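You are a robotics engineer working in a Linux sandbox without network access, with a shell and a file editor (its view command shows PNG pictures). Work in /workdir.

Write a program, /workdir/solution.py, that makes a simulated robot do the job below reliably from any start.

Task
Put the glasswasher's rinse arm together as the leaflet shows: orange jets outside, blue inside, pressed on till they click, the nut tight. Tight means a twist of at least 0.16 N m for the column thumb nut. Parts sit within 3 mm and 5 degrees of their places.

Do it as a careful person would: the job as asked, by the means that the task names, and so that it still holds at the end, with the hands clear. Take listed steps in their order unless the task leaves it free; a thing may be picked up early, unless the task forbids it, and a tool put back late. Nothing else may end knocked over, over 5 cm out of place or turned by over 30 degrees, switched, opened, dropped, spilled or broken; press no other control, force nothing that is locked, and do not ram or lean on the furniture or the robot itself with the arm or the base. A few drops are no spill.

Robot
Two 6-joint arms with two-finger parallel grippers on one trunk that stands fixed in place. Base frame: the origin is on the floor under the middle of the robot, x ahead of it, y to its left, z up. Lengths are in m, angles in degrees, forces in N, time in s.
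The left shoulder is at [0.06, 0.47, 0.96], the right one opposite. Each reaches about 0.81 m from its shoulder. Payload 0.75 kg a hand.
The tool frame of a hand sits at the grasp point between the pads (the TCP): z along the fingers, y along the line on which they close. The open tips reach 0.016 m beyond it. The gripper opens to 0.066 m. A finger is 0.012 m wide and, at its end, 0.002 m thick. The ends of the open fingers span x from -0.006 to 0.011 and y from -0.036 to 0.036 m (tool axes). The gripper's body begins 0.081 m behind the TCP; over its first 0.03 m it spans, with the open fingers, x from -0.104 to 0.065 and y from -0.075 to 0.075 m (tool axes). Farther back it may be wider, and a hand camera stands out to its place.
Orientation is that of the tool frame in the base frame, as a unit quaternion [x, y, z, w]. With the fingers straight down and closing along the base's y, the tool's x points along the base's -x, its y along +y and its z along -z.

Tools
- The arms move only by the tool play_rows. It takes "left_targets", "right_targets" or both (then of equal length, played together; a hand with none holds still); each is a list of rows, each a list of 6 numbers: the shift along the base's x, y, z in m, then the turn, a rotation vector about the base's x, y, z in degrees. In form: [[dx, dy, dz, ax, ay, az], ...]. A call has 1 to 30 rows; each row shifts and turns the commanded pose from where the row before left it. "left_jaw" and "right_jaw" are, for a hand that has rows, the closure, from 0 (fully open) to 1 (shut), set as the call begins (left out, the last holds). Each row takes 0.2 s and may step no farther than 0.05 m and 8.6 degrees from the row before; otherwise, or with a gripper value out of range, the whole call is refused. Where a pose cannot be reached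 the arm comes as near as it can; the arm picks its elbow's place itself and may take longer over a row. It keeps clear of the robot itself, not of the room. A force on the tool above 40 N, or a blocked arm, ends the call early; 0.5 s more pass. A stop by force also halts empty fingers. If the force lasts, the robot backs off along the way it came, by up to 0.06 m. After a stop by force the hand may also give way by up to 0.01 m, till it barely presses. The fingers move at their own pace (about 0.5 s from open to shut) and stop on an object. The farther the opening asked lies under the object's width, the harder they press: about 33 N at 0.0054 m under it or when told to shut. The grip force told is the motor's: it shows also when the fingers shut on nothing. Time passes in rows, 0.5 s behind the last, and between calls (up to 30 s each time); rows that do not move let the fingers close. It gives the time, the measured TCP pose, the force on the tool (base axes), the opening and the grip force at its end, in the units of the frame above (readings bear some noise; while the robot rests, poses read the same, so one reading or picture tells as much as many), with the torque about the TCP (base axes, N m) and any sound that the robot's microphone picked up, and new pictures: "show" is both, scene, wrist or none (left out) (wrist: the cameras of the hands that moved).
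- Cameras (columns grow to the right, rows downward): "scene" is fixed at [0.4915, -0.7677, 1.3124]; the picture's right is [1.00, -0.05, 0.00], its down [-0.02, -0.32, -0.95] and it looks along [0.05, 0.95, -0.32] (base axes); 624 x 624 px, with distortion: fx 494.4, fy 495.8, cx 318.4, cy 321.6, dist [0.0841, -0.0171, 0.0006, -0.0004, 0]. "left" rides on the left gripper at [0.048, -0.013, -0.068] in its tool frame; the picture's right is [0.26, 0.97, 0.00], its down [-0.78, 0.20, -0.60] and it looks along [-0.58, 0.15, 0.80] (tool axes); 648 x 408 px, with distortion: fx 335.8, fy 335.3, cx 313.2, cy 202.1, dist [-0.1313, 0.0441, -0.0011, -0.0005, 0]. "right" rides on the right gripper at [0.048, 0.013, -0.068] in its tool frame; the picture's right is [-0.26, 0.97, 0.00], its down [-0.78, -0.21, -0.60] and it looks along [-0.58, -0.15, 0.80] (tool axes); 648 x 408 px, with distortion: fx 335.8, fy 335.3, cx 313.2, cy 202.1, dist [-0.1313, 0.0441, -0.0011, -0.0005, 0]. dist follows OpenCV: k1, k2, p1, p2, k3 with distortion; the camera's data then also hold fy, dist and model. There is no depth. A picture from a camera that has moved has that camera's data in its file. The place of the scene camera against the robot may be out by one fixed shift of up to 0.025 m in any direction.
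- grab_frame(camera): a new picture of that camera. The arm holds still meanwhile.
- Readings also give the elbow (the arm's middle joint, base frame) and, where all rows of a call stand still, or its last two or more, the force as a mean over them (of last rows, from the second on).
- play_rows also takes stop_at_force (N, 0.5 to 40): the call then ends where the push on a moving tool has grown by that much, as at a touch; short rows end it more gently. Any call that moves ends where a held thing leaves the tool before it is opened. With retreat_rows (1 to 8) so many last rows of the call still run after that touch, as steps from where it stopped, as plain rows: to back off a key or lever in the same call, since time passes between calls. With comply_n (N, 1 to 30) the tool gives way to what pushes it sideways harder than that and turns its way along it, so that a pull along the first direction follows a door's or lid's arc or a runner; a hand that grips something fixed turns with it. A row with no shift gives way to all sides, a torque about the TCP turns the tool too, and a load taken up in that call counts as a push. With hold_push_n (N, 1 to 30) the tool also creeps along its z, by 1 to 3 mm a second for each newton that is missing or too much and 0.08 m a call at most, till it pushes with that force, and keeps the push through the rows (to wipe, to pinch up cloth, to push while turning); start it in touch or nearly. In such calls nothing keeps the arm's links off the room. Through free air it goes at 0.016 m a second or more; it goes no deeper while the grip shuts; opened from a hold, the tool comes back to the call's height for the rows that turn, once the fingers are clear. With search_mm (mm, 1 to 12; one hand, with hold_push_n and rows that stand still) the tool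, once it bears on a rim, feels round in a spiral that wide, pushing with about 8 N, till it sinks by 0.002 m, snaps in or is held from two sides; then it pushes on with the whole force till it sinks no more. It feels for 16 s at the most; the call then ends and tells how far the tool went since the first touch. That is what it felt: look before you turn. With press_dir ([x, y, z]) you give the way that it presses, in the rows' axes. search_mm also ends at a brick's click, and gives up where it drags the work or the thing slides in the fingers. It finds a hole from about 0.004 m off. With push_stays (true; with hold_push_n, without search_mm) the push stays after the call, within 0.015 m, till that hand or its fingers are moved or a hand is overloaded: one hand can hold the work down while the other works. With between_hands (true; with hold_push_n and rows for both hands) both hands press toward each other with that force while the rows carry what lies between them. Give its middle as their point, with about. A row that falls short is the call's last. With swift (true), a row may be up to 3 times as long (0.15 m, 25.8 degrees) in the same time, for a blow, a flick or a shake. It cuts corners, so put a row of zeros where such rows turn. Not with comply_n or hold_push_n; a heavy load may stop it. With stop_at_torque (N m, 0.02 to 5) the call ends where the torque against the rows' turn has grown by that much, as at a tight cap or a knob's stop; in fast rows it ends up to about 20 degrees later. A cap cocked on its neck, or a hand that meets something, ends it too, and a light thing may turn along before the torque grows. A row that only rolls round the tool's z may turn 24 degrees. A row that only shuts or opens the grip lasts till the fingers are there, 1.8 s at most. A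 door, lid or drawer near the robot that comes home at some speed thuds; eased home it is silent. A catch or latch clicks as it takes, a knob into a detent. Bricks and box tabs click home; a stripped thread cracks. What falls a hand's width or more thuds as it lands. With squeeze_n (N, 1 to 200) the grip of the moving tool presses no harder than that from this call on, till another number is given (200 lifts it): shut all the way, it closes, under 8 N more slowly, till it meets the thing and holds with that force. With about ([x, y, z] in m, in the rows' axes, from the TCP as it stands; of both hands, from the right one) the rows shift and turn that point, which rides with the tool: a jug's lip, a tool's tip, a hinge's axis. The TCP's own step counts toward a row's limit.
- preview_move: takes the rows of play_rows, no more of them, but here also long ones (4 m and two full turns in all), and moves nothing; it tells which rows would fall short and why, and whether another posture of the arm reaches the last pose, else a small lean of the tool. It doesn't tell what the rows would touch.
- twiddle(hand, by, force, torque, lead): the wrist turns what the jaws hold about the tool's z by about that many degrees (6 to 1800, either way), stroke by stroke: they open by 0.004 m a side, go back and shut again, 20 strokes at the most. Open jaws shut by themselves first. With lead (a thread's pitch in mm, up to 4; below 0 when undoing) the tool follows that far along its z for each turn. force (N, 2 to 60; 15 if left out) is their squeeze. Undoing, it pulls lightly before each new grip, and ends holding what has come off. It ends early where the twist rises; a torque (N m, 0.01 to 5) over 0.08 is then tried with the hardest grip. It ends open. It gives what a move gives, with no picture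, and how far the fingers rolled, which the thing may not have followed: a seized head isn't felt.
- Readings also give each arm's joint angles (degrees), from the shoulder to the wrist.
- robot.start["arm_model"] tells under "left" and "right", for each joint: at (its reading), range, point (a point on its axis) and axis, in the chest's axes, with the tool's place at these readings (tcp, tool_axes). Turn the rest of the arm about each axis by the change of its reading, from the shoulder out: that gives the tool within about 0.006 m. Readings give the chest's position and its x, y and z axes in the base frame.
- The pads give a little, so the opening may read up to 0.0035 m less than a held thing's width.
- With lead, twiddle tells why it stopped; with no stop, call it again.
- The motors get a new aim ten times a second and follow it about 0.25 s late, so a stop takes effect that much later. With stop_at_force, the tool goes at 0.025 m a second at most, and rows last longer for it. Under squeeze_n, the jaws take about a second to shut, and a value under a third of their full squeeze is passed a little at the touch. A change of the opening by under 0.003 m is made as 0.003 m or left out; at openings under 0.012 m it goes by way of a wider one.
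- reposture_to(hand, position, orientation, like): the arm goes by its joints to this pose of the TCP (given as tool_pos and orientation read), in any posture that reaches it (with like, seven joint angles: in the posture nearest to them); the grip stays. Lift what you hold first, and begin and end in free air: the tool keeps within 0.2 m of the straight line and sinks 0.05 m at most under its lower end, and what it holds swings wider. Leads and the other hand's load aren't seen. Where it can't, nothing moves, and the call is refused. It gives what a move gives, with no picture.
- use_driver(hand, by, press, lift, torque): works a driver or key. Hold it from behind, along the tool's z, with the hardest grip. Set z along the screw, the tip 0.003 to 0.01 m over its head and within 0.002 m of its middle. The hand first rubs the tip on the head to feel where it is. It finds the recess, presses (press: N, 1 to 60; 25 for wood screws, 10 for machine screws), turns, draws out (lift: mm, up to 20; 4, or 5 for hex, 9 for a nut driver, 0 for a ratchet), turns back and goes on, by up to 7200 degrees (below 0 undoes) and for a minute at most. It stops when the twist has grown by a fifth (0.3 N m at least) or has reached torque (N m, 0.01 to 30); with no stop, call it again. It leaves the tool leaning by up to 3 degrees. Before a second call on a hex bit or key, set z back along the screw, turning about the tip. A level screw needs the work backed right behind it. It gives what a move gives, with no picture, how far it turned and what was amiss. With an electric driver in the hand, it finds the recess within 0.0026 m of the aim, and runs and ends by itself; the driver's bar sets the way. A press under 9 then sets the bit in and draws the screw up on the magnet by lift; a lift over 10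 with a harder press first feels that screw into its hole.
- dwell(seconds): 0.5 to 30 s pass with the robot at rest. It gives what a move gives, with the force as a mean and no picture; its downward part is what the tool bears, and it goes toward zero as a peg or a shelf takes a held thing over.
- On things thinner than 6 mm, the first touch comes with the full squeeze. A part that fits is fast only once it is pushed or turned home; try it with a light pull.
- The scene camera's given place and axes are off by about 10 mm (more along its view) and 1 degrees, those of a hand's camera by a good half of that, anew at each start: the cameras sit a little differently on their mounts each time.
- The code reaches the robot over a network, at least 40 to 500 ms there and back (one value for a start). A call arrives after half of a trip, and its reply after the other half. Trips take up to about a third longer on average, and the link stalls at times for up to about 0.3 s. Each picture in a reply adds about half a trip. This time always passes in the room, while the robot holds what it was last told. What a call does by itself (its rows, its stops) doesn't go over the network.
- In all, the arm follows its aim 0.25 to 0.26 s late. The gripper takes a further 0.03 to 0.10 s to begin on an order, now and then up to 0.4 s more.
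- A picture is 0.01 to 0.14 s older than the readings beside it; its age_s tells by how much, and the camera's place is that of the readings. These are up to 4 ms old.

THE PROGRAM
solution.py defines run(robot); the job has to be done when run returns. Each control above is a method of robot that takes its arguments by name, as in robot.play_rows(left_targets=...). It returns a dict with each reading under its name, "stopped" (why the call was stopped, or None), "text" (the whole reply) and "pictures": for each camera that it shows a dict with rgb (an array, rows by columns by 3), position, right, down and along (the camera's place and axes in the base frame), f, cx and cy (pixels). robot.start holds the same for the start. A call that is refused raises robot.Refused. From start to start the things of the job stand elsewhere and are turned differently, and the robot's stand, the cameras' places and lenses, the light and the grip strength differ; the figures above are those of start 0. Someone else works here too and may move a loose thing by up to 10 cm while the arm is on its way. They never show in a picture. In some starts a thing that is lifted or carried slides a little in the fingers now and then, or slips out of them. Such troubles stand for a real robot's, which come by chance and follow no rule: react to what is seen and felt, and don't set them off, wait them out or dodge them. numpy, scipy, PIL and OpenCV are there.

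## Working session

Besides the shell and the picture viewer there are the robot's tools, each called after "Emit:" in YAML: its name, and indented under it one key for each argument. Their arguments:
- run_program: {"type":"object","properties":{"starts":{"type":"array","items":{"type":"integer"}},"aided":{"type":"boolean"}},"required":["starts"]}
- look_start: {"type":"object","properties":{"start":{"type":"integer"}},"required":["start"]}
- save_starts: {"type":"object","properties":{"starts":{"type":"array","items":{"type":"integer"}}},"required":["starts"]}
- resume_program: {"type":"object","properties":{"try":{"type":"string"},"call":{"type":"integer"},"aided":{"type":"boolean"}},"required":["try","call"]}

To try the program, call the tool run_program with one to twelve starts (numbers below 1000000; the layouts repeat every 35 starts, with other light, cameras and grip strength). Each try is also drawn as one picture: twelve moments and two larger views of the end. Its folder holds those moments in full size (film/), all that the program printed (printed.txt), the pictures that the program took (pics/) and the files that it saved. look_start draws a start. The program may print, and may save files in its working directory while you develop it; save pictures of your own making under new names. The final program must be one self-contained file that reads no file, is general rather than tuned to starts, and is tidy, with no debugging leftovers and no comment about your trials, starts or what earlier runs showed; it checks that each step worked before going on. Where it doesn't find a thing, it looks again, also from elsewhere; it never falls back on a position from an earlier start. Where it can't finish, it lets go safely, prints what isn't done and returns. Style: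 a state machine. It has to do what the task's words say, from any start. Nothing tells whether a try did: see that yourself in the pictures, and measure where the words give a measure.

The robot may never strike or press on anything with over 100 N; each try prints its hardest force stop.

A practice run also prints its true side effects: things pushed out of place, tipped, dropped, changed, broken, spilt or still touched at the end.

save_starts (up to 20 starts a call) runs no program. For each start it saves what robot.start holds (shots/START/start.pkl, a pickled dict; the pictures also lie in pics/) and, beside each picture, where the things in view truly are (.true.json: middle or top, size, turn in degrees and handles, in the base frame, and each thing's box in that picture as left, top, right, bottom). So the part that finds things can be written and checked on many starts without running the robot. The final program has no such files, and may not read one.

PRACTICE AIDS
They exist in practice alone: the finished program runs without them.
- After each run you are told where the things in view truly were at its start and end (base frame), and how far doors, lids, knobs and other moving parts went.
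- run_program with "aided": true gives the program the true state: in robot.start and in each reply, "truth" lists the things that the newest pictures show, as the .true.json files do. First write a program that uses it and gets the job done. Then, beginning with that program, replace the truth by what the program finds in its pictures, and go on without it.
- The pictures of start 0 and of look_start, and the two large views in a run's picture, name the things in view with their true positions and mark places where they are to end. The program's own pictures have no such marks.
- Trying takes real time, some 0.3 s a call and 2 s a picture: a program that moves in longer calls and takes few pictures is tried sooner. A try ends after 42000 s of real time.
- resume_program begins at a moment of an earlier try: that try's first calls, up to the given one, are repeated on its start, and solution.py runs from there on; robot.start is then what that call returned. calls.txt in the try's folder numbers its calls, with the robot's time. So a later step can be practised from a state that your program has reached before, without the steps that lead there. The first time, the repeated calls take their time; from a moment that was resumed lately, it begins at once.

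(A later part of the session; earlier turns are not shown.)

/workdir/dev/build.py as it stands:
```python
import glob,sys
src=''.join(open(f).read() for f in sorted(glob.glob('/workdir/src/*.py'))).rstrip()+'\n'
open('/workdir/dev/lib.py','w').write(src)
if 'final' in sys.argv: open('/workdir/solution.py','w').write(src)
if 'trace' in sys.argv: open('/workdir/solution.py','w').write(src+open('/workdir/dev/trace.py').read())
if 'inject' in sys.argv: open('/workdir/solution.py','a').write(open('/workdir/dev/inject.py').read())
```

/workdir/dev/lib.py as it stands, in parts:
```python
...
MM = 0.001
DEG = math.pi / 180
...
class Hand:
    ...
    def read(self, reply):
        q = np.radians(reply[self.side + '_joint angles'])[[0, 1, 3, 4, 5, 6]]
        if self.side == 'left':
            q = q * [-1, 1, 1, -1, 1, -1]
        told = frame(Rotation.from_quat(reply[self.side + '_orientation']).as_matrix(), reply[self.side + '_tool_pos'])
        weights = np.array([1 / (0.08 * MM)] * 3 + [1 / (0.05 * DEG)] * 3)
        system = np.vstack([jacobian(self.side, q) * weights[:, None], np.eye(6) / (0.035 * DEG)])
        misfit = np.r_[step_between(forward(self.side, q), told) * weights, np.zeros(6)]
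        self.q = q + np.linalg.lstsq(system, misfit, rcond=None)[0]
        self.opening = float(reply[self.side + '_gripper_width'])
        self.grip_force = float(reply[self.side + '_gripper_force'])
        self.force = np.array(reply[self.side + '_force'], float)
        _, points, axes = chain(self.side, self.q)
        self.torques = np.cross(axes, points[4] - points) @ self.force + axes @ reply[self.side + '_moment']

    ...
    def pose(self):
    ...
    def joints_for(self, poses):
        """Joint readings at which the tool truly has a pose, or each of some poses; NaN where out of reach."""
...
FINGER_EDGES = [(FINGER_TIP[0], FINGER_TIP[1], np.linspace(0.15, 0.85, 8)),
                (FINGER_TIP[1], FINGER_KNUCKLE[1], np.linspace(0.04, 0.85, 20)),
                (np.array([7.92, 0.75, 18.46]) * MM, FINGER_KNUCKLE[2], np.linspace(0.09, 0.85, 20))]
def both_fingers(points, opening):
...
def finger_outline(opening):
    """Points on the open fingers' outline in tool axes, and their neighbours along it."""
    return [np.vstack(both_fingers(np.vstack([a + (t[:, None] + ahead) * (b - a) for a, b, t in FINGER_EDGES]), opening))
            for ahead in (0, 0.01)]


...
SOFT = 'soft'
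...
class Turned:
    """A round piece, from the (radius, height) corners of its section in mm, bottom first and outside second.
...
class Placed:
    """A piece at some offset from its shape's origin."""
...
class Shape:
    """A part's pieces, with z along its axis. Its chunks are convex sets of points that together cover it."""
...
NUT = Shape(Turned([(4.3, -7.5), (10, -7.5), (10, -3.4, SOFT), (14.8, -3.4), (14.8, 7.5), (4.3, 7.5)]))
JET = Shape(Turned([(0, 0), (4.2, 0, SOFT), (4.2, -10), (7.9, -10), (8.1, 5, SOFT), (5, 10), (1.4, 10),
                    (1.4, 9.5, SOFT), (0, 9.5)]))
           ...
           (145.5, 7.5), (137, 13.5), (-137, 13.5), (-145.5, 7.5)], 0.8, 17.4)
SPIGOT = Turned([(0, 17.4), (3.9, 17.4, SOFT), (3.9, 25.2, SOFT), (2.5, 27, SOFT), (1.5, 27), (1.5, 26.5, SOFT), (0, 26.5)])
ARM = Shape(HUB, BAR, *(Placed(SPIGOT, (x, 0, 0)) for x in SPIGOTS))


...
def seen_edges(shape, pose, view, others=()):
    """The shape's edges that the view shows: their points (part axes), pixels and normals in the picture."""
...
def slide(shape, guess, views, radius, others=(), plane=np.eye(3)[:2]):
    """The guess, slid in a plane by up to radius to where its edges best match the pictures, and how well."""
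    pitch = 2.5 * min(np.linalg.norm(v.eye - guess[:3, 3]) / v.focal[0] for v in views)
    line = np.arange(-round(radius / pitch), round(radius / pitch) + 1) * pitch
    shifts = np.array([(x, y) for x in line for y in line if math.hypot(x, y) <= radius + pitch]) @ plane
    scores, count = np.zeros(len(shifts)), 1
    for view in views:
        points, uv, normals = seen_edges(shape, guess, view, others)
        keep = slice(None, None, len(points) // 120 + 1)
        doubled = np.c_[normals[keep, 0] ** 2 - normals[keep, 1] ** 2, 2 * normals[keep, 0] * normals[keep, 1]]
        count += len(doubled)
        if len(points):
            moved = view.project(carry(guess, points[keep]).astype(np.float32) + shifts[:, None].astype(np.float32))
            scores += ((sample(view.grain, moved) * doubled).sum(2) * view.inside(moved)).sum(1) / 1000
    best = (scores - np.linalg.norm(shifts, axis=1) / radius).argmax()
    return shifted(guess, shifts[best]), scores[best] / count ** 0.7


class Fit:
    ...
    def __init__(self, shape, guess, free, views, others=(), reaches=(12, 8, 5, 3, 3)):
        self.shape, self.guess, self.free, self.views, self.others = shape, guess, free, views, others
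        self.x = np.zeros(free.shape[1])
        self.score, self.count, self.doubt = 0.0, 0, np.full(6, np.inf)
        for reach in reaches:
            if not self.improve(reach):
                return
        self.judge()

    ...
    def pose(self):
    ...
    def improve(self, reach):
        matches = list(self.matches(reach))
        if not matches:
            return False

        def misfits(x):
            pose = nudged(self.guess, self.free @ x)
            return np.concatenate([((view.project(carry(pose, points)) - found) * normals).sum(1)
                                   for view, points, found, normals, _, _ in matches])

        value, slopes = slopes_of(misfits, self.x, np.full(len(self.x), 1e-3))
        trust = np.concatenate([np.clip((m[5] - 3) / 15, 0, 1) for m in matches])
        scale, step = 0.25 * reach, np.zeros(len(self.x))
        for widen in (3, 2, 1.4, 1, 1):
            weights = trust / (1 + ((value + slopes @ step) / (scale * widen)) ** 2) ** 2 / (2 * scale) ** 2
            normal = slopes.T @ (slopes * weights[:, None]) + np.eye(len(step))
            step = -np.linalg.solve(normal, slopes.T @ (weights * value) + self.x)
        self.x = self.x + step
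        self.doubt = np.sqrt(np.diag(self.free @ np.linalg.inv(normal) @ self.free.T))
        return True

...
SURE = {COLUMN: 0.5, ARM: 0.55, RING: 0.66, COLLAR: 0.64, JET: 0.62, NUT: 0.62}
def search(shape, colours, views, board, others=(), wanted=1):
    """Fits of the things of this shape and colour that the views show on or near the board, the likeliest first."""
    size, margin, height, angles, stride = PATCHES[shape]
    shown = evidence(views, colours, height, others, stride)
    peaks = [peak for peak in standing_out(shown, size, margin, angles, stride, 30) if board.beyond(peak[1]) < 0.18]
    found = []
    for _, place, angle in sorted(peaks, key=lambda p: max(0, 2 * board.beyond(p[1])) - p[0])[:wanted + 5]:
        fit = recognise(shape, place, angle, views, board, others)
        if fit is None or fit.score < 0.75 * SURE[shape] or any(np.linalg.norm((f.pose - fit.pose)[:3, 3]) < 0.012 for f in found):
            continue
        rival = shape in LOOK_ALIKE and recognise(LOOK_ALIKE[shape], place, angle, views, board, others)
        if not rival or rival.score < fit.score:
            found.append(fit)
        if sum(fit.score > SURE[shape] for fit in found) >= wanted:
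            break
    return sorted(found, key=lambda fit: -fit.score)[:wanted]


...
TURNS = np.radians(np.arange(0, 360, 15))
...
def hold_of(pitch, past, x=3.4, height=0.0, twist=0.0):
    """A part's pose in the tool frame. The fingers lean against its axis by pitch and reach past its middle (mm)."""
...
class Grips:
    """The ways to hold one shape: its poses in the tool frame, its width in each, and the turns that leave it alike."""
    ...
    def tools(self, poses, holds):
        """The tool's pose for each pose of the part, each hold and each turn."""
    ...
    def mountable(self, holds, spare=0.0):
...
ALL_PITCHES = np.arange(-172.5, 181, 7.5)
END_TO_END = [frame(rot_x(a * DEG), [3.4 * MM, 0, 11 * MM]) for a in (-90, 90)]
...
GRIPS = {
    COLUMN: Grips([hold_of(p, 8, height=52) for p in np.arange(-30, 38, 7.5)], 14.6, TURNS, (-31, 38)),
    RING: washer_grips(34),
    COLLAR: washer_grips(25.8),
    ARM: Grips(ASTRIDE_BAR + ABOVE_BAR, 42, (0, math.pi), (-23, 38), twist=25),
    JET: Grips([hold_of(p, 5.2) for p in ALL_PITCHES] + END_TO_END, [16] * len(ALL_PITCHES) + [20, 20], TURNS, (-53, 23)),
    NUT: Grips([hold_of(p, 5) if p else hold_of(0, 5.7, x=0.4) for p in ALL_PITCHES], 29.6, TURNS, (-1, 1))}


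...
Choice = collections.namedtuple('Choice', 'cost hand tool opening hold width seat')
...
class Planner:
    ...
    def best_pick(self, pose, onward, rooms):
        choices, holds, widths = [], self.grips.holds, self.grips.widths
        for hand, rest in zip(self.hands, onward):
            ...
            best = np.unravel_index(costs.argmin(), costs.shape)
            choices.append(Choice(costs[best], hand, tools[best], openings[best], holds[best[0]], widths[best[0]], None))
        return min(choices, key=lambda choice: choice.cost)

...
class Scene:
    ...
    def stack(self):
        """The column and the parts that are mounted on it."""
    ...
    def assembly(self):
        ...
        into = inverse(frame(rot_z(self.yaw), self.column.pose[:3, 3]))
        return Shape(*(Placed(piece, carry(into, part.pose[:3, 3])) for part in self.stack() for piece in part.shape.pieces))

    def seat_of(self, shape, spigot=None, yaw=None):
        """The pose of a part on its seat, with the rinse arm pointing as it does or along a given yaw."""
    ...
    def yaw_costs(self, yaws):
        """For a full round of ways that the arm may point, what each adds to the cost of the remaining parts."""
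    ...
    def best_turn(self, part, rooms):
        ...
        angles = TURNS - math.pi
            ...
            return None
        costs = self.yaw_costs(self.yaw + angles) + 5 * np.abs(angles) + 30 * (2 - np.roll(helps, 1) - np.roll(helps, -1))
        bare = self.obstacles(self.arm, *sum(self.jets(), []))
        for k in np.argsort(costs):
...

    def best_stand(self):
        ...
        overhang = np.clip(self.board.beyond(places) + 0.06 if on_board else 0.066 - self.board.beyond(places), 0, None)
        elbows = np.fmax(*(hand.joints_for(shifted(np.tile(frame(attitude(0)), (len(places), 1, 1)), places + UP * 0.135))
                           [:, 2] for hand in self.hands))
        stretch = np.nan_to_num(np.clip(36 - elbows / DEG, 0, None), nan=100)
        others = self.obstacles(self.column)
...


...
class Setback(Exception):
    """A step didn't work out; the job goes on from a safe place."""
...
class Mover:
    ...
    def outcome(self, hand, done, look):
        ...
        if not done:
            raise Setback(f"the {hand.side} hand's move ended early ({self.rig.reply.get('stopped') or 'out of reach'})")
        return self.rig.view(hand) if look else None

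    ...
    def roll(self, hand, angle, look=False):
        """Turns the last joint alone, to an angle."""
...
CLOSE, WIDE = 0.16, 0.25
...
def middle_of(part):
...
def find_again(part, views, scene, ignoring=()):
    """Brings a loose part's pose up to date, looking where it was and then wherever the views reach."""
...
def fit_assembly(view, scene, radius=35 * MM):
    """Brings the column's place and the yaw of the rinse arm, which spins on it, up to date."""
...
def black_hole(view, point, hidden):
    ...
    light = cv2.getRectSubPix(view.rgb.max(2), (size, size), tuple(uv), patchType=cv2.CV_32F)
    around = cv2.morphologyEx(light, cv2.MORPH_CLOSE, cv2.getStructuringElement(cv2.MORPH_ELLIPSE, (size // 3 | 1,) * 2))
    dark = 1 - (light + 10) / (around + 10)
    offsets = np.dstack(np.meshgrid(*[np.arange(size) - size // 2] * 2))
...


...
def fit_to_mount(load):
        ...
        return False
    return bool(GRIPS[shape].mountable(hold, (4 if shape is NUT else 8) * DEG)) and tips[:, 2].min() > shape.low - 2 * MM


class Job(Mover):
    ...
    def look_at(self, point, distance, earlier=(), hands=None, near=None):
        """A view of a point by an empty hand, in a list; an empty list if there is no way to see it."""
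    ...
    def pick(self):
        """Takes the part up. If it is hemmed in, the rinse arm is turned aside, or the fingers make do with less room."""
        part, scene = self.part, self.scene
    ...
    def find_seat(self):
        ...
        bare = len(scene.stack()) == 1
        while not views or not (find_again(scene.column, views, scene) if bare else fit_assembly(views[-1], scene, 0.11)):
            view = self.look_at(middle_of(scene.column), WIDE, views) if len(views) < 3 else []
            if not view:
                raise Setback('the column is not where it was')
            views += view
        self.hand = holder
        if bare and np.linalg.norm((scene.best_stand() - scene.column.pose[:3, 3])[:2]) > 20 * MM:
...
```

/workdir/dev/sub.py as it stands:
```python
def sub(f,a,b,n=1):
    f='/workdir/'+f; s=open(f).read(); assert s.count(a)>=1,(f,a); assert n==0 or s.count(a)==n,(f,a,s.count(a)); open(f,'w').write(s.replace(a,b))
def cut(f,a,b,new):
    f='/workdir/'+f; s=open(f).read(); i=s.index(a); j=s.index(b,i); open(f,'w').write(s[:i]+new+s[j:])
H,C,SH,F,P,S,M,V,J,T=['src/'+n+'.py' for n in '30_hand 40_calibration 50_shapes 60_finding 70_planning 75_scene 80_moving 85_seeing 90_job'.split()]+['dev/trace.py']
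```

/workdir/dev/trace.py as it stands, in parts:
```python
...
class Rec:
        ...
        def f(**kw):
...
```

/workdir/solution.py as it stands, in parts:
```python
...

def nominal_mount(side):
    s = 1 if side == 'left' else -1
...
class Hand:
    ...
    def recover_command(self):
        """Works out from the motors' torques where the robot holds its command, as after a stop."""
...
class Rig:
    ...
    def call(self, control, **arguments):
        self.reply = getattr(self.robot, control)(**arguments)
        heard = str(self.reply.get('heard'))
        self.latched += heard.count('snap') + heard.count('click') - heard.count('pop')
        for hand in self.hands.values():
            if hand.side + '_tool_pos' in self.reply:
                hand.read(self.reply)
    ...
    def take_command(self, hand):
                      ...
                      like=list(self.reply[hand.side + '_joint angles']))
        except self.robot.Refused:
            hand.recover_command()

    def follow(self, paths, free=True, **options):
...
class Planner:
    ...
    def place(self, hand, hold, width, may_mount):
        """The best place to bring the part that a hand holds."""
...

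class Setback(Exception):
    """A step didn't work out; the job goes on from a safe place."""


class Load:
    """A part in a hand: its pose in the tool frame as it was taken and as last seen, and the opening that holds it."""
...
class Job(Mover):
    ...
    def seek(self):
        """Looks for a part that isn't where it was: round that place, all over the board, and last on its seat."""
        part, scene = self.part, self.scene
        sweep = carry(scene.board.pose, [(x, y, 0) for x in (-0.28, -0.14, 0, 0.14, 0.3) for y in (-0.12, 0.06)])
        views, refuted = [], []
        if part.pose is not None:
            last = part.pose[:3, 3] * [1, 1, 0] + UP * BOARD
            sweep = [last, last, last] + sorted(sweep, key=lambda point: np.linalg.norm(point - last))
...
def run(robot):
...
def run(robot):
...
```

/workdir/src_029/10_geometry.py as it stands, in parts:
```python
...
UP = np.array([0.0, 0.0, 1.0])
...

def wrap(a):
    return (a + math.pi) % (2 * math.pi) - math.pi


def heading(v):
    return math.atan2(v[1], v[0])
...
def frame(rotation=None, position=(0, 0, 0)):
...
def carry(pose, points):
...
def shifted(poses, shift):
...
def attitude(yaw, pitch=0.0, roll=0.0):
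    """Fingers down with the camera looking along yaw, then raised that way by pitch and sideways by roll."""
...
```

```bash
cd /workdir && sed -n 80,200p dev/trace.py; grep -n "doubt\b\|grip_force\|wrap(" dev/trace.py dev/inject.py | head
```

```text
    if f and len(views) < 8: shot(f.views[0], [(part.shape, f.pose)], f'find {f.score:.2f}')
@hook(G, 'fit_from_near')
def _(f, part, view, scene):
    log('     near', pstr(f.pose), 'd', f1(step_between(part.pose, f.pose) * np.r_[[1000] * 3, [57.3] * 3]), f's{f.score:.2f} n{f.count}', truth(part.shape, f.pose[:3, 3])); shot(view, [(part.shape, f.pose)], f'near {f.score:.2f}')
@hook(G, 'fit_in_hand')
def _(f, load, view):
    log('     held', f1(load.hold[:3, 3] * 1000), f'p{pitch_of(load.hold) / DEG:.1f} ay{load.hold[1, 2] * 57.3:.1f} taken', f1(load.taken[:3, 3] * 1000), f'p{pitch_of(load.taken) / DEG:.1f} s{f.score:.2f} n{f.count}', pstr(f.pose), truth(load.part.shape, f.pose[:3, 3])); shot(view, [(load.part.shape, f.pose)], f'held {f.score:.2f}')
@hook(G, 'fit_assembly')
def _(r, view, scene, radius=0):
    fs = [f for f in FITS if f.views[0] is view and f.shape not in NAMES][-3:]; f = max(fs, key=lambda f: f.score * f.count ** 0.3); FITS.clear()
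    log('     assembly', r, pstr(f.pose), f1(scene.column.pose[:3, 3] * 1000), f'y{heading(f.pose[:3, 0]) / DEG:.1f}', *[f's{g.score:.2f} n{g.count}' for g in fs], truth(COLUMN), truth(ARM) * scene.arm.mounted); shot(view, [(f.shape, f.pose)] + scene.things(*scene.stack()), f'asm {f.score:.2f}')
HOLES = []
@hook(G, 'black_hole')
def _(r, view, point, hidden): HOLES.append('-' if r is None else f1(r - view.project(point)))
@hook(G, 'sight_spigot')
def _(r, view, scene, x):
    log('     spigot', x, *HOLES, r is not None and f1(r * 1000) + ' d' + f1((r - scene.seat_of(JET, x)[:3, 3]) * 1000)); HOLES.clear()
@hook(Mover, 'stir')
def _(r, self, hand, tool, radius): log('     stirred', radius * 1000, f1((hand.pose - tool)[:3, 3] * 1000))
@hook(G, 'seen_in_place')
def _(r, part, view, scene):
    f = LASTFIT[0]; log('     inplace', part.name, r, 'd', f1((f.pose - part.pose)[:3, 3] * 1000), f's{f.score:.2f} n{f.count} c{colour_share(part, f.pose, [view]):.2f}', truth(part.shape, f.pose[:3, 3])); shot(view, [(part.shape, f.pose)], f'place{NAMES[part.shape]}{part.spigot or ""} {f.score:.2f}')
def cstr(c): return 'none' if c is None else f"{c.hand.side} cost {c.cost:.1f} hold p{pitch_of(c.hold) / DEG:.0f} at {f1((c.tool @ c.hold)[:3, 3] * 1000, 0)} yaw {heading(-c.tool[:3, 0]) / DEG:.0f} pitch {math.asin(-c.tool[2, 0]) / DEG:.0f} open {c.opening * 1000:.0f} q{f1(c.hand.joints_for(c.tool) / DEG, 0)} seat {c.seat and (c.seat.spigot or 'col')}"
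@hook(Planner, 'pick')
def _(c, self, pose, roughly=False, rooms=ROOMS[0]):
    if not roughly: log('     PICK', cstr(c), 'room', [r is rooms for r in ROOMS].index(True))
@hook(Planner, 'place')
def _(c, self, *a, **k): log('     PLACE', cstr(c))
@hook(G, 'plan_pair')
def _(r, *a):
    if sys._getframe(2).f_code.co_name == 'press_home': log('     PAIR', r and [cstr(c) for c in r.values()])
@hook(Scene, 'best_turn')
def _(r, self, part, rooms): log('     TURN', r and (round(r[0] / DEG), cstr(r[1])))
@hook(G, 'plan_slide')
def _(r, hands, obstacles, pose, shift): log('     SLIDE', f1(shift * 1000, 0), cstr(r))
@hook(Mover, 'drag')
def _(r, self, hand, tool, force): log('     dragged', f1((hand.pose - tool)[:3, 3] * 1000))
@hook(Mover, 'settle')
def _(r, self, hand, tool, tolerance, point=(0, 0, 0), slack=0, tries=4): log('     settled', f1((carry(hand.pose, point) - carry(tool, point)) * 1000))
@hook(Mover, 'lower')
def _(r, self, hand, tool, heights, point, stirs=()): log('     lowered', f1((carry(hand.pose, point) - carry(tool, point)) * 1000), 'of', f1(np.array(heights) * 1000))
def run(robot):
    global JOB
    job = JOB = Job(Rec(robot)); state = job.survey; marks = []
    for _ in range(MOST_STEPS):
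        if state is None: break
        name = getattr(state, 'func', state).__name__
        log(f"== {name} {job.part.name if job.part else ''} t={job.rig.reply['clock']:.0f} cpu={time.process_time() - _CPU:.0f}")
        try: state = state()
        except Setback as setback:
            log('!! SETBACK', setback); state = functools.partial(job.recover, setback)
        except Exception:
            log('!! CRASH', traceback.format_exc()); raise
        if job.rig.reply['clock'] > 1700: log('!! TOO LONG'); break
        if os.path.exists('/workdir/STOP'): log('!! STOP FILE'); break
    import resource
    log('END', [p.name for p in job.scene.parts if not p.done] if job.scene else None, f"t={job.rig.reply['clock']:.0f} cpu={time.process_time() - _CPU:.0f} rss={resource.getrusage(0).ru_maxrss // 1000}")
```

```bash
cd /workdir/dev && cat > e_tidy.py <<'EOF'
from sub import *
G='src/10_geometry.py'
sub(G,'''def wrap(a):
    return (a + math.pi) % (2 * math.pi) - math.pi


''','')
sub(H,'''        self.grip_force = float(reply[self.side + '_gripper_force'])
''','')
sub(SH,'''        self.score, self.count, self.doubt = 0.0, 0, np.full(6, np.inf)
''','''        self.score, self.count = 0.0, 0
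''')
sub(SH,'''        self.doubt = np.sqrt(np.diag(self.free @ np.linalg.inv(normal) @ self.free.T))
''','')
sub(SH,'''        points, uv, normals = seen_edges(shape, guess, view, others)
        keep = slice''','''        points, _, normals = seen_edges(shape, guess, view, others)
        keep = slice''')
sub(C,'''    return [np.vstack(both_fingers(np.vstack([a + (t[:, None] + ahead) * (b - a) for a, b, t in FINGER_EDGES]), opening))
            for ahead in (0, 0.01)]
''','''    outlines = (np.vstack([a + (t[:, None] + ahead) * (b - a) for a, b, t in FINGER_EDGES]) for ahead in (0, 0.01))
    return [np.vstack(both_fingers(outline, opening)) for outline in outlines]
''')
sub(SH,'''SPIGOT = Turned([(0, 17.4), (3.9, 17.4, SOFT), (3.9, 25.2, SOFT), (2.5, 27, SOFT), (1.5, 27), (1.5, 26.5, SOFT), (0, 26.5)])
''','''SPIGOT = Turned([(0, 17.4), (3.9, 17.4, SOFT), (3.9, 25.2, SOFT), (2.5, 27, SOFT), (1.5, 27),
                 (1.5, 26.5, SOFT), (0, 26.5)])
''')
sub(F,'''        if fit is None or fit.score < 0.75 * SURE[shape] or any(np.linalg.norm((f.pose - fit.pose)[:3, 3]) < 0.012 for f in found):
            continue
''','''        if fit is None or fit.score < 0.75 * SURE[shape]:
            continue
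        if any(np.linalg.norm((other.pose - fit.pose)[:3, 3]) < 0.012 for other in found):
            continue
''')
sub(P,'''    JET: Grips([hold_of(p, 5.2) for p in ALL_PITCHES] + END_TO_END, [16] * len(ALL_PITCHES) + [20, 20], TURNS, (-53, 23)),
''','''    JET: Grips([hold_of(p, 5.2) for p in ALL_PITCHES] + END_TO_END,
               [16] * len(ALL_PITCHES) + [20] * len(END_TO_END), TURNS, (-53, 23)),
''')
sub(P,'''            choices.append(Choice(costs[best], hand, tools[best], openings[best], holds[best[0]], widths[best[0]], None))
''','''            k = best[0]
            choices.append(Choice(costs[best], hand, tools[best], openings[best], holds[k], widths[k], None))
''')
sub(S,'''        return Shape(*(Placed(piece, carry(into, part.pose[:3, 3])) for part in self.stack() for piece in part.shape.pieces))
''','''        return Shape(*(Placed(piece, carry(into, part.pose[:3, 3]))
                       for part in self.stack() for piece in part.shape.pieces))
''')
sub(S,'''        costs = self.yaw_costs(self.yaw + angles) + 5 * np.abs(angles) + 30 * (2 - np.roll(helps, 1) - np.roll(helps, -1))
''','''        narrow = 2 - np.roll(helps, 1) - np.roll(helps, -1)
        costs = self.yaw_costs(self.yaw + angles) + 5 * np.abs(angles) + 30 * narrow
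''')
sub(S,'''        elbows = np.fmax(*(hand.joints_for(shifted(np.tile(frame(attitude(0)), (len(places), 1, 1)), places + UP * 0.135))
                           [:, 2] for hand in self.hands))
''','''        above = shifted(np.tile(frame(attitude(0)), (len(places), 1, 1)), places + UP * 0.135)
        elbows = np.fmax(*(hand.joints_for(above)[:, 2] for hand in self.hands))
''')
sub(M,'''            raise Setback(f"the {hand.side} hand's move ended early ({self.rig.reply.get('stopped') or 'out of reach'})")
''','''            reason = self.rig.reply.get('stopped') or 'out of reach'
            raise Setback(f"the {hand.side} hand's move ended early ({reason})")
''')
sub(V,'''    around = cv2.morphologyEx(light, cv2.MORPH_CLOSE, cv2.getStructuringElement(cv2.MORPH_ELLIPSE, (size // 3 | 1,) * 2))
''','''    kernel = cv2.getStructuringElement(cv2.MORPH_ELLIPSE, (size // 3 | 1,) * 2)
    around = cv2.morphologyEx(light, cv2.MORPH_CLOSE, kernel)
''')
sub(J,'''    return bool(GRIPS[shape].mountable(hold, (4 if shape is NUT else 8) * DEG)) and tips[:, 2].min() > shape.low - 2 * MM
''','''    upright = GRIPS[shape].mountable(hold, (4 if shape is NUT else 8) * DEG)
    return bool(upright) and tips[:, 2].min() > shape.low - 2 * MM
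''')
sub(J,'''"""Takes the part up. If it is hemmed in, the rinse arm is turned aside, or the fingers make do with less room."""''',
 '''"""Takes the part up. If it is hemmed in, the rinse arm is turned aside, or the fingers make do with less."""''')
sub(J,'''        while not views or not (find_again(scene.column, views, scene) if bare else fit_assembly(views[-1], scene, 0.11)):
            view = self.look_at(middle_of(scene.column), WIDE, views) if len(views) < 3 else []
            if not view:
                raise Setback('the column is not where it was')
            views += view
''','''        found = False
        while not found:
            view = self.look_at(middle_of(scene.column), WIDE, views) if len(views) < 3 else []
            if not view:
                raise Setback('the column is not where it was')
            views += view
            found = find_again(scene.column, views, scene) if bare else fit_assembly(views[-1], scene, 0.11)
''')
EOF
python e_tidy.py && cd .. && python dev/build.py && awk 'length>120{print FILENAME":"FNR": "length}' src/*.py; python dev/unused.py; grep -c "CRASH" runs/02[0-9]_*/log.txt | grep -v ":0"; grep -l "REFUSED" runs/02[0-9]_*/log.txt | head; grep -h "REFUSED" runs/02[0-9]_*/log.txt | sort | uniq -c | head
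```

```text
unused def run 2596
unused local eye in edges 744
```

```bash
cd /workdir/dev && cat > e_tidy2.py <<'EOF'
from sub import *
sub(M,'''class Setback(Exception):
    """A step didn't work out; the job goes on from a safe place."""


''','')
sub(H,'''def nominal_mount(side):''','''class Setback(Exception):
    """A step didn't work out; the job goes on from a safe place."""


def nominal_mount(side):''')
sub(H,'''        self.reply = getattr(self.robot, control)(**arguments)
''','''        try:
            self.reply = getattr(self.robot, control)(**arguments)
        except self.robot.Refused as refusal:
            raise Setback(f'the robot refused a move ({refusal})') from refusal
''')
sub(H,'''        except self.robot.Refused:
            hand.recover_command()
''','''        except Setback:
            hand.recover_command()
''')
sub(J,'''        part, scene = self.part, self.scene
        part.setbacks += 1
''','''        part, scene = self.part, self.scene
        if part is None:
            return self.survey
        part.setbacks += 1
''')
sub(J,'''        except Setback as setback:
            state = functools.partial(job.recover, setback)
''','''        except (Setback, ValueError, cv2.error) as setback:
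            state = functools.partial(job.recover, setback)
''')
sub(J,'''def run(robot):
''','''def run(robot):
    """Steps through the states. A fit that fails on odd pictures counts as a setback like any other."""
''')
EOF
python e_tidy2.py && cd .. && python dev/build.py final && python -c "import solution; print('ok')" && awk 'length>120{print FILENAME":"FNR": "length}' solution.py; python dev/unused.py; grep -n "open(\|pickle\|truth\|print(" solution.py; wc solution.py; rm -rf __pycache__; cp -r src src_030; cat dev/judge.py
```

```text
ok
unused def run 2601
unused local eye in edges 751
2546:        print(f'Setback: {setback}.')
2587:            print('Not done: the parts board was not found, so nothing is put together.')
2594:                    print(f'While clearing off: {setback}.')
2597:        print('Not done: ' + ', '.join(missing) + '.' if missing else 'The rinse arm is put together.')
  2612  16178 130693 solution.py
"""judge.py RUN... : from the aided truth in the logs, the last seen state of every part, snaps heard, and the nut's twist"""
import pickle,sys,glob,os,re,numpy as np
def load(d):
    out=[]
    with open(f'{d}/log.pkl','rb') as f:
        while True:
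            try:
                x=pickle.load(f)
                if 'refused' not in x[2]: out.append(x)
            except EOFError: return out
for d in sorted(sum([glob.glob(f'runs/{a}_*') for a in sys.argv[1:]],[])):
    L=load(d); txt=open(f'{d}/log.txt').read(); heard=' '.join(str(x[2].get('heard') or '') for x in L)
    last={};tilt=0
    for x in L:
        T=x[2].get('truth') or []
        for t in T:
            if t['name'] in('bearing ring','rinse arm','thrust collar','column thumb nut','rinse column'): last[t['name'].split()[-1]]=t
            if t['name']=='rinse column': tilt=max(tilt,t['tilt'])
        js=[t for t in T if t['name']=='rinse jet']
        if len(js)==4: last['jets']=js; n4=x[2]['clock']
    c=np.array(last['column']['centre'][:2])
    f=lambda t:f"{np.linalg.norm(np.array(t['centre'][:2])-c)*1000:.0f}/{t['centre'][2]*1000:.0f}"
    tau=re.findall(r'tau (\S+)',txt)
    print(os.path.basename(d),*[k+' '+f(last[k]) for k in('ring','arm','collar','nut') if k in last],'jets',*sorted(f(t) for t in last.get('jets',[])),f"@{n4-L[-1][2]['clock']:.0f}s",'snap',heard.count('snap'),'pop',heard.count('pop'),'thud',heard.count('thud'),'crack',heard.count('crack'),'tau',tau[-1:],'tip',tilt,'pairs',txt.count('== press_home'))
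```

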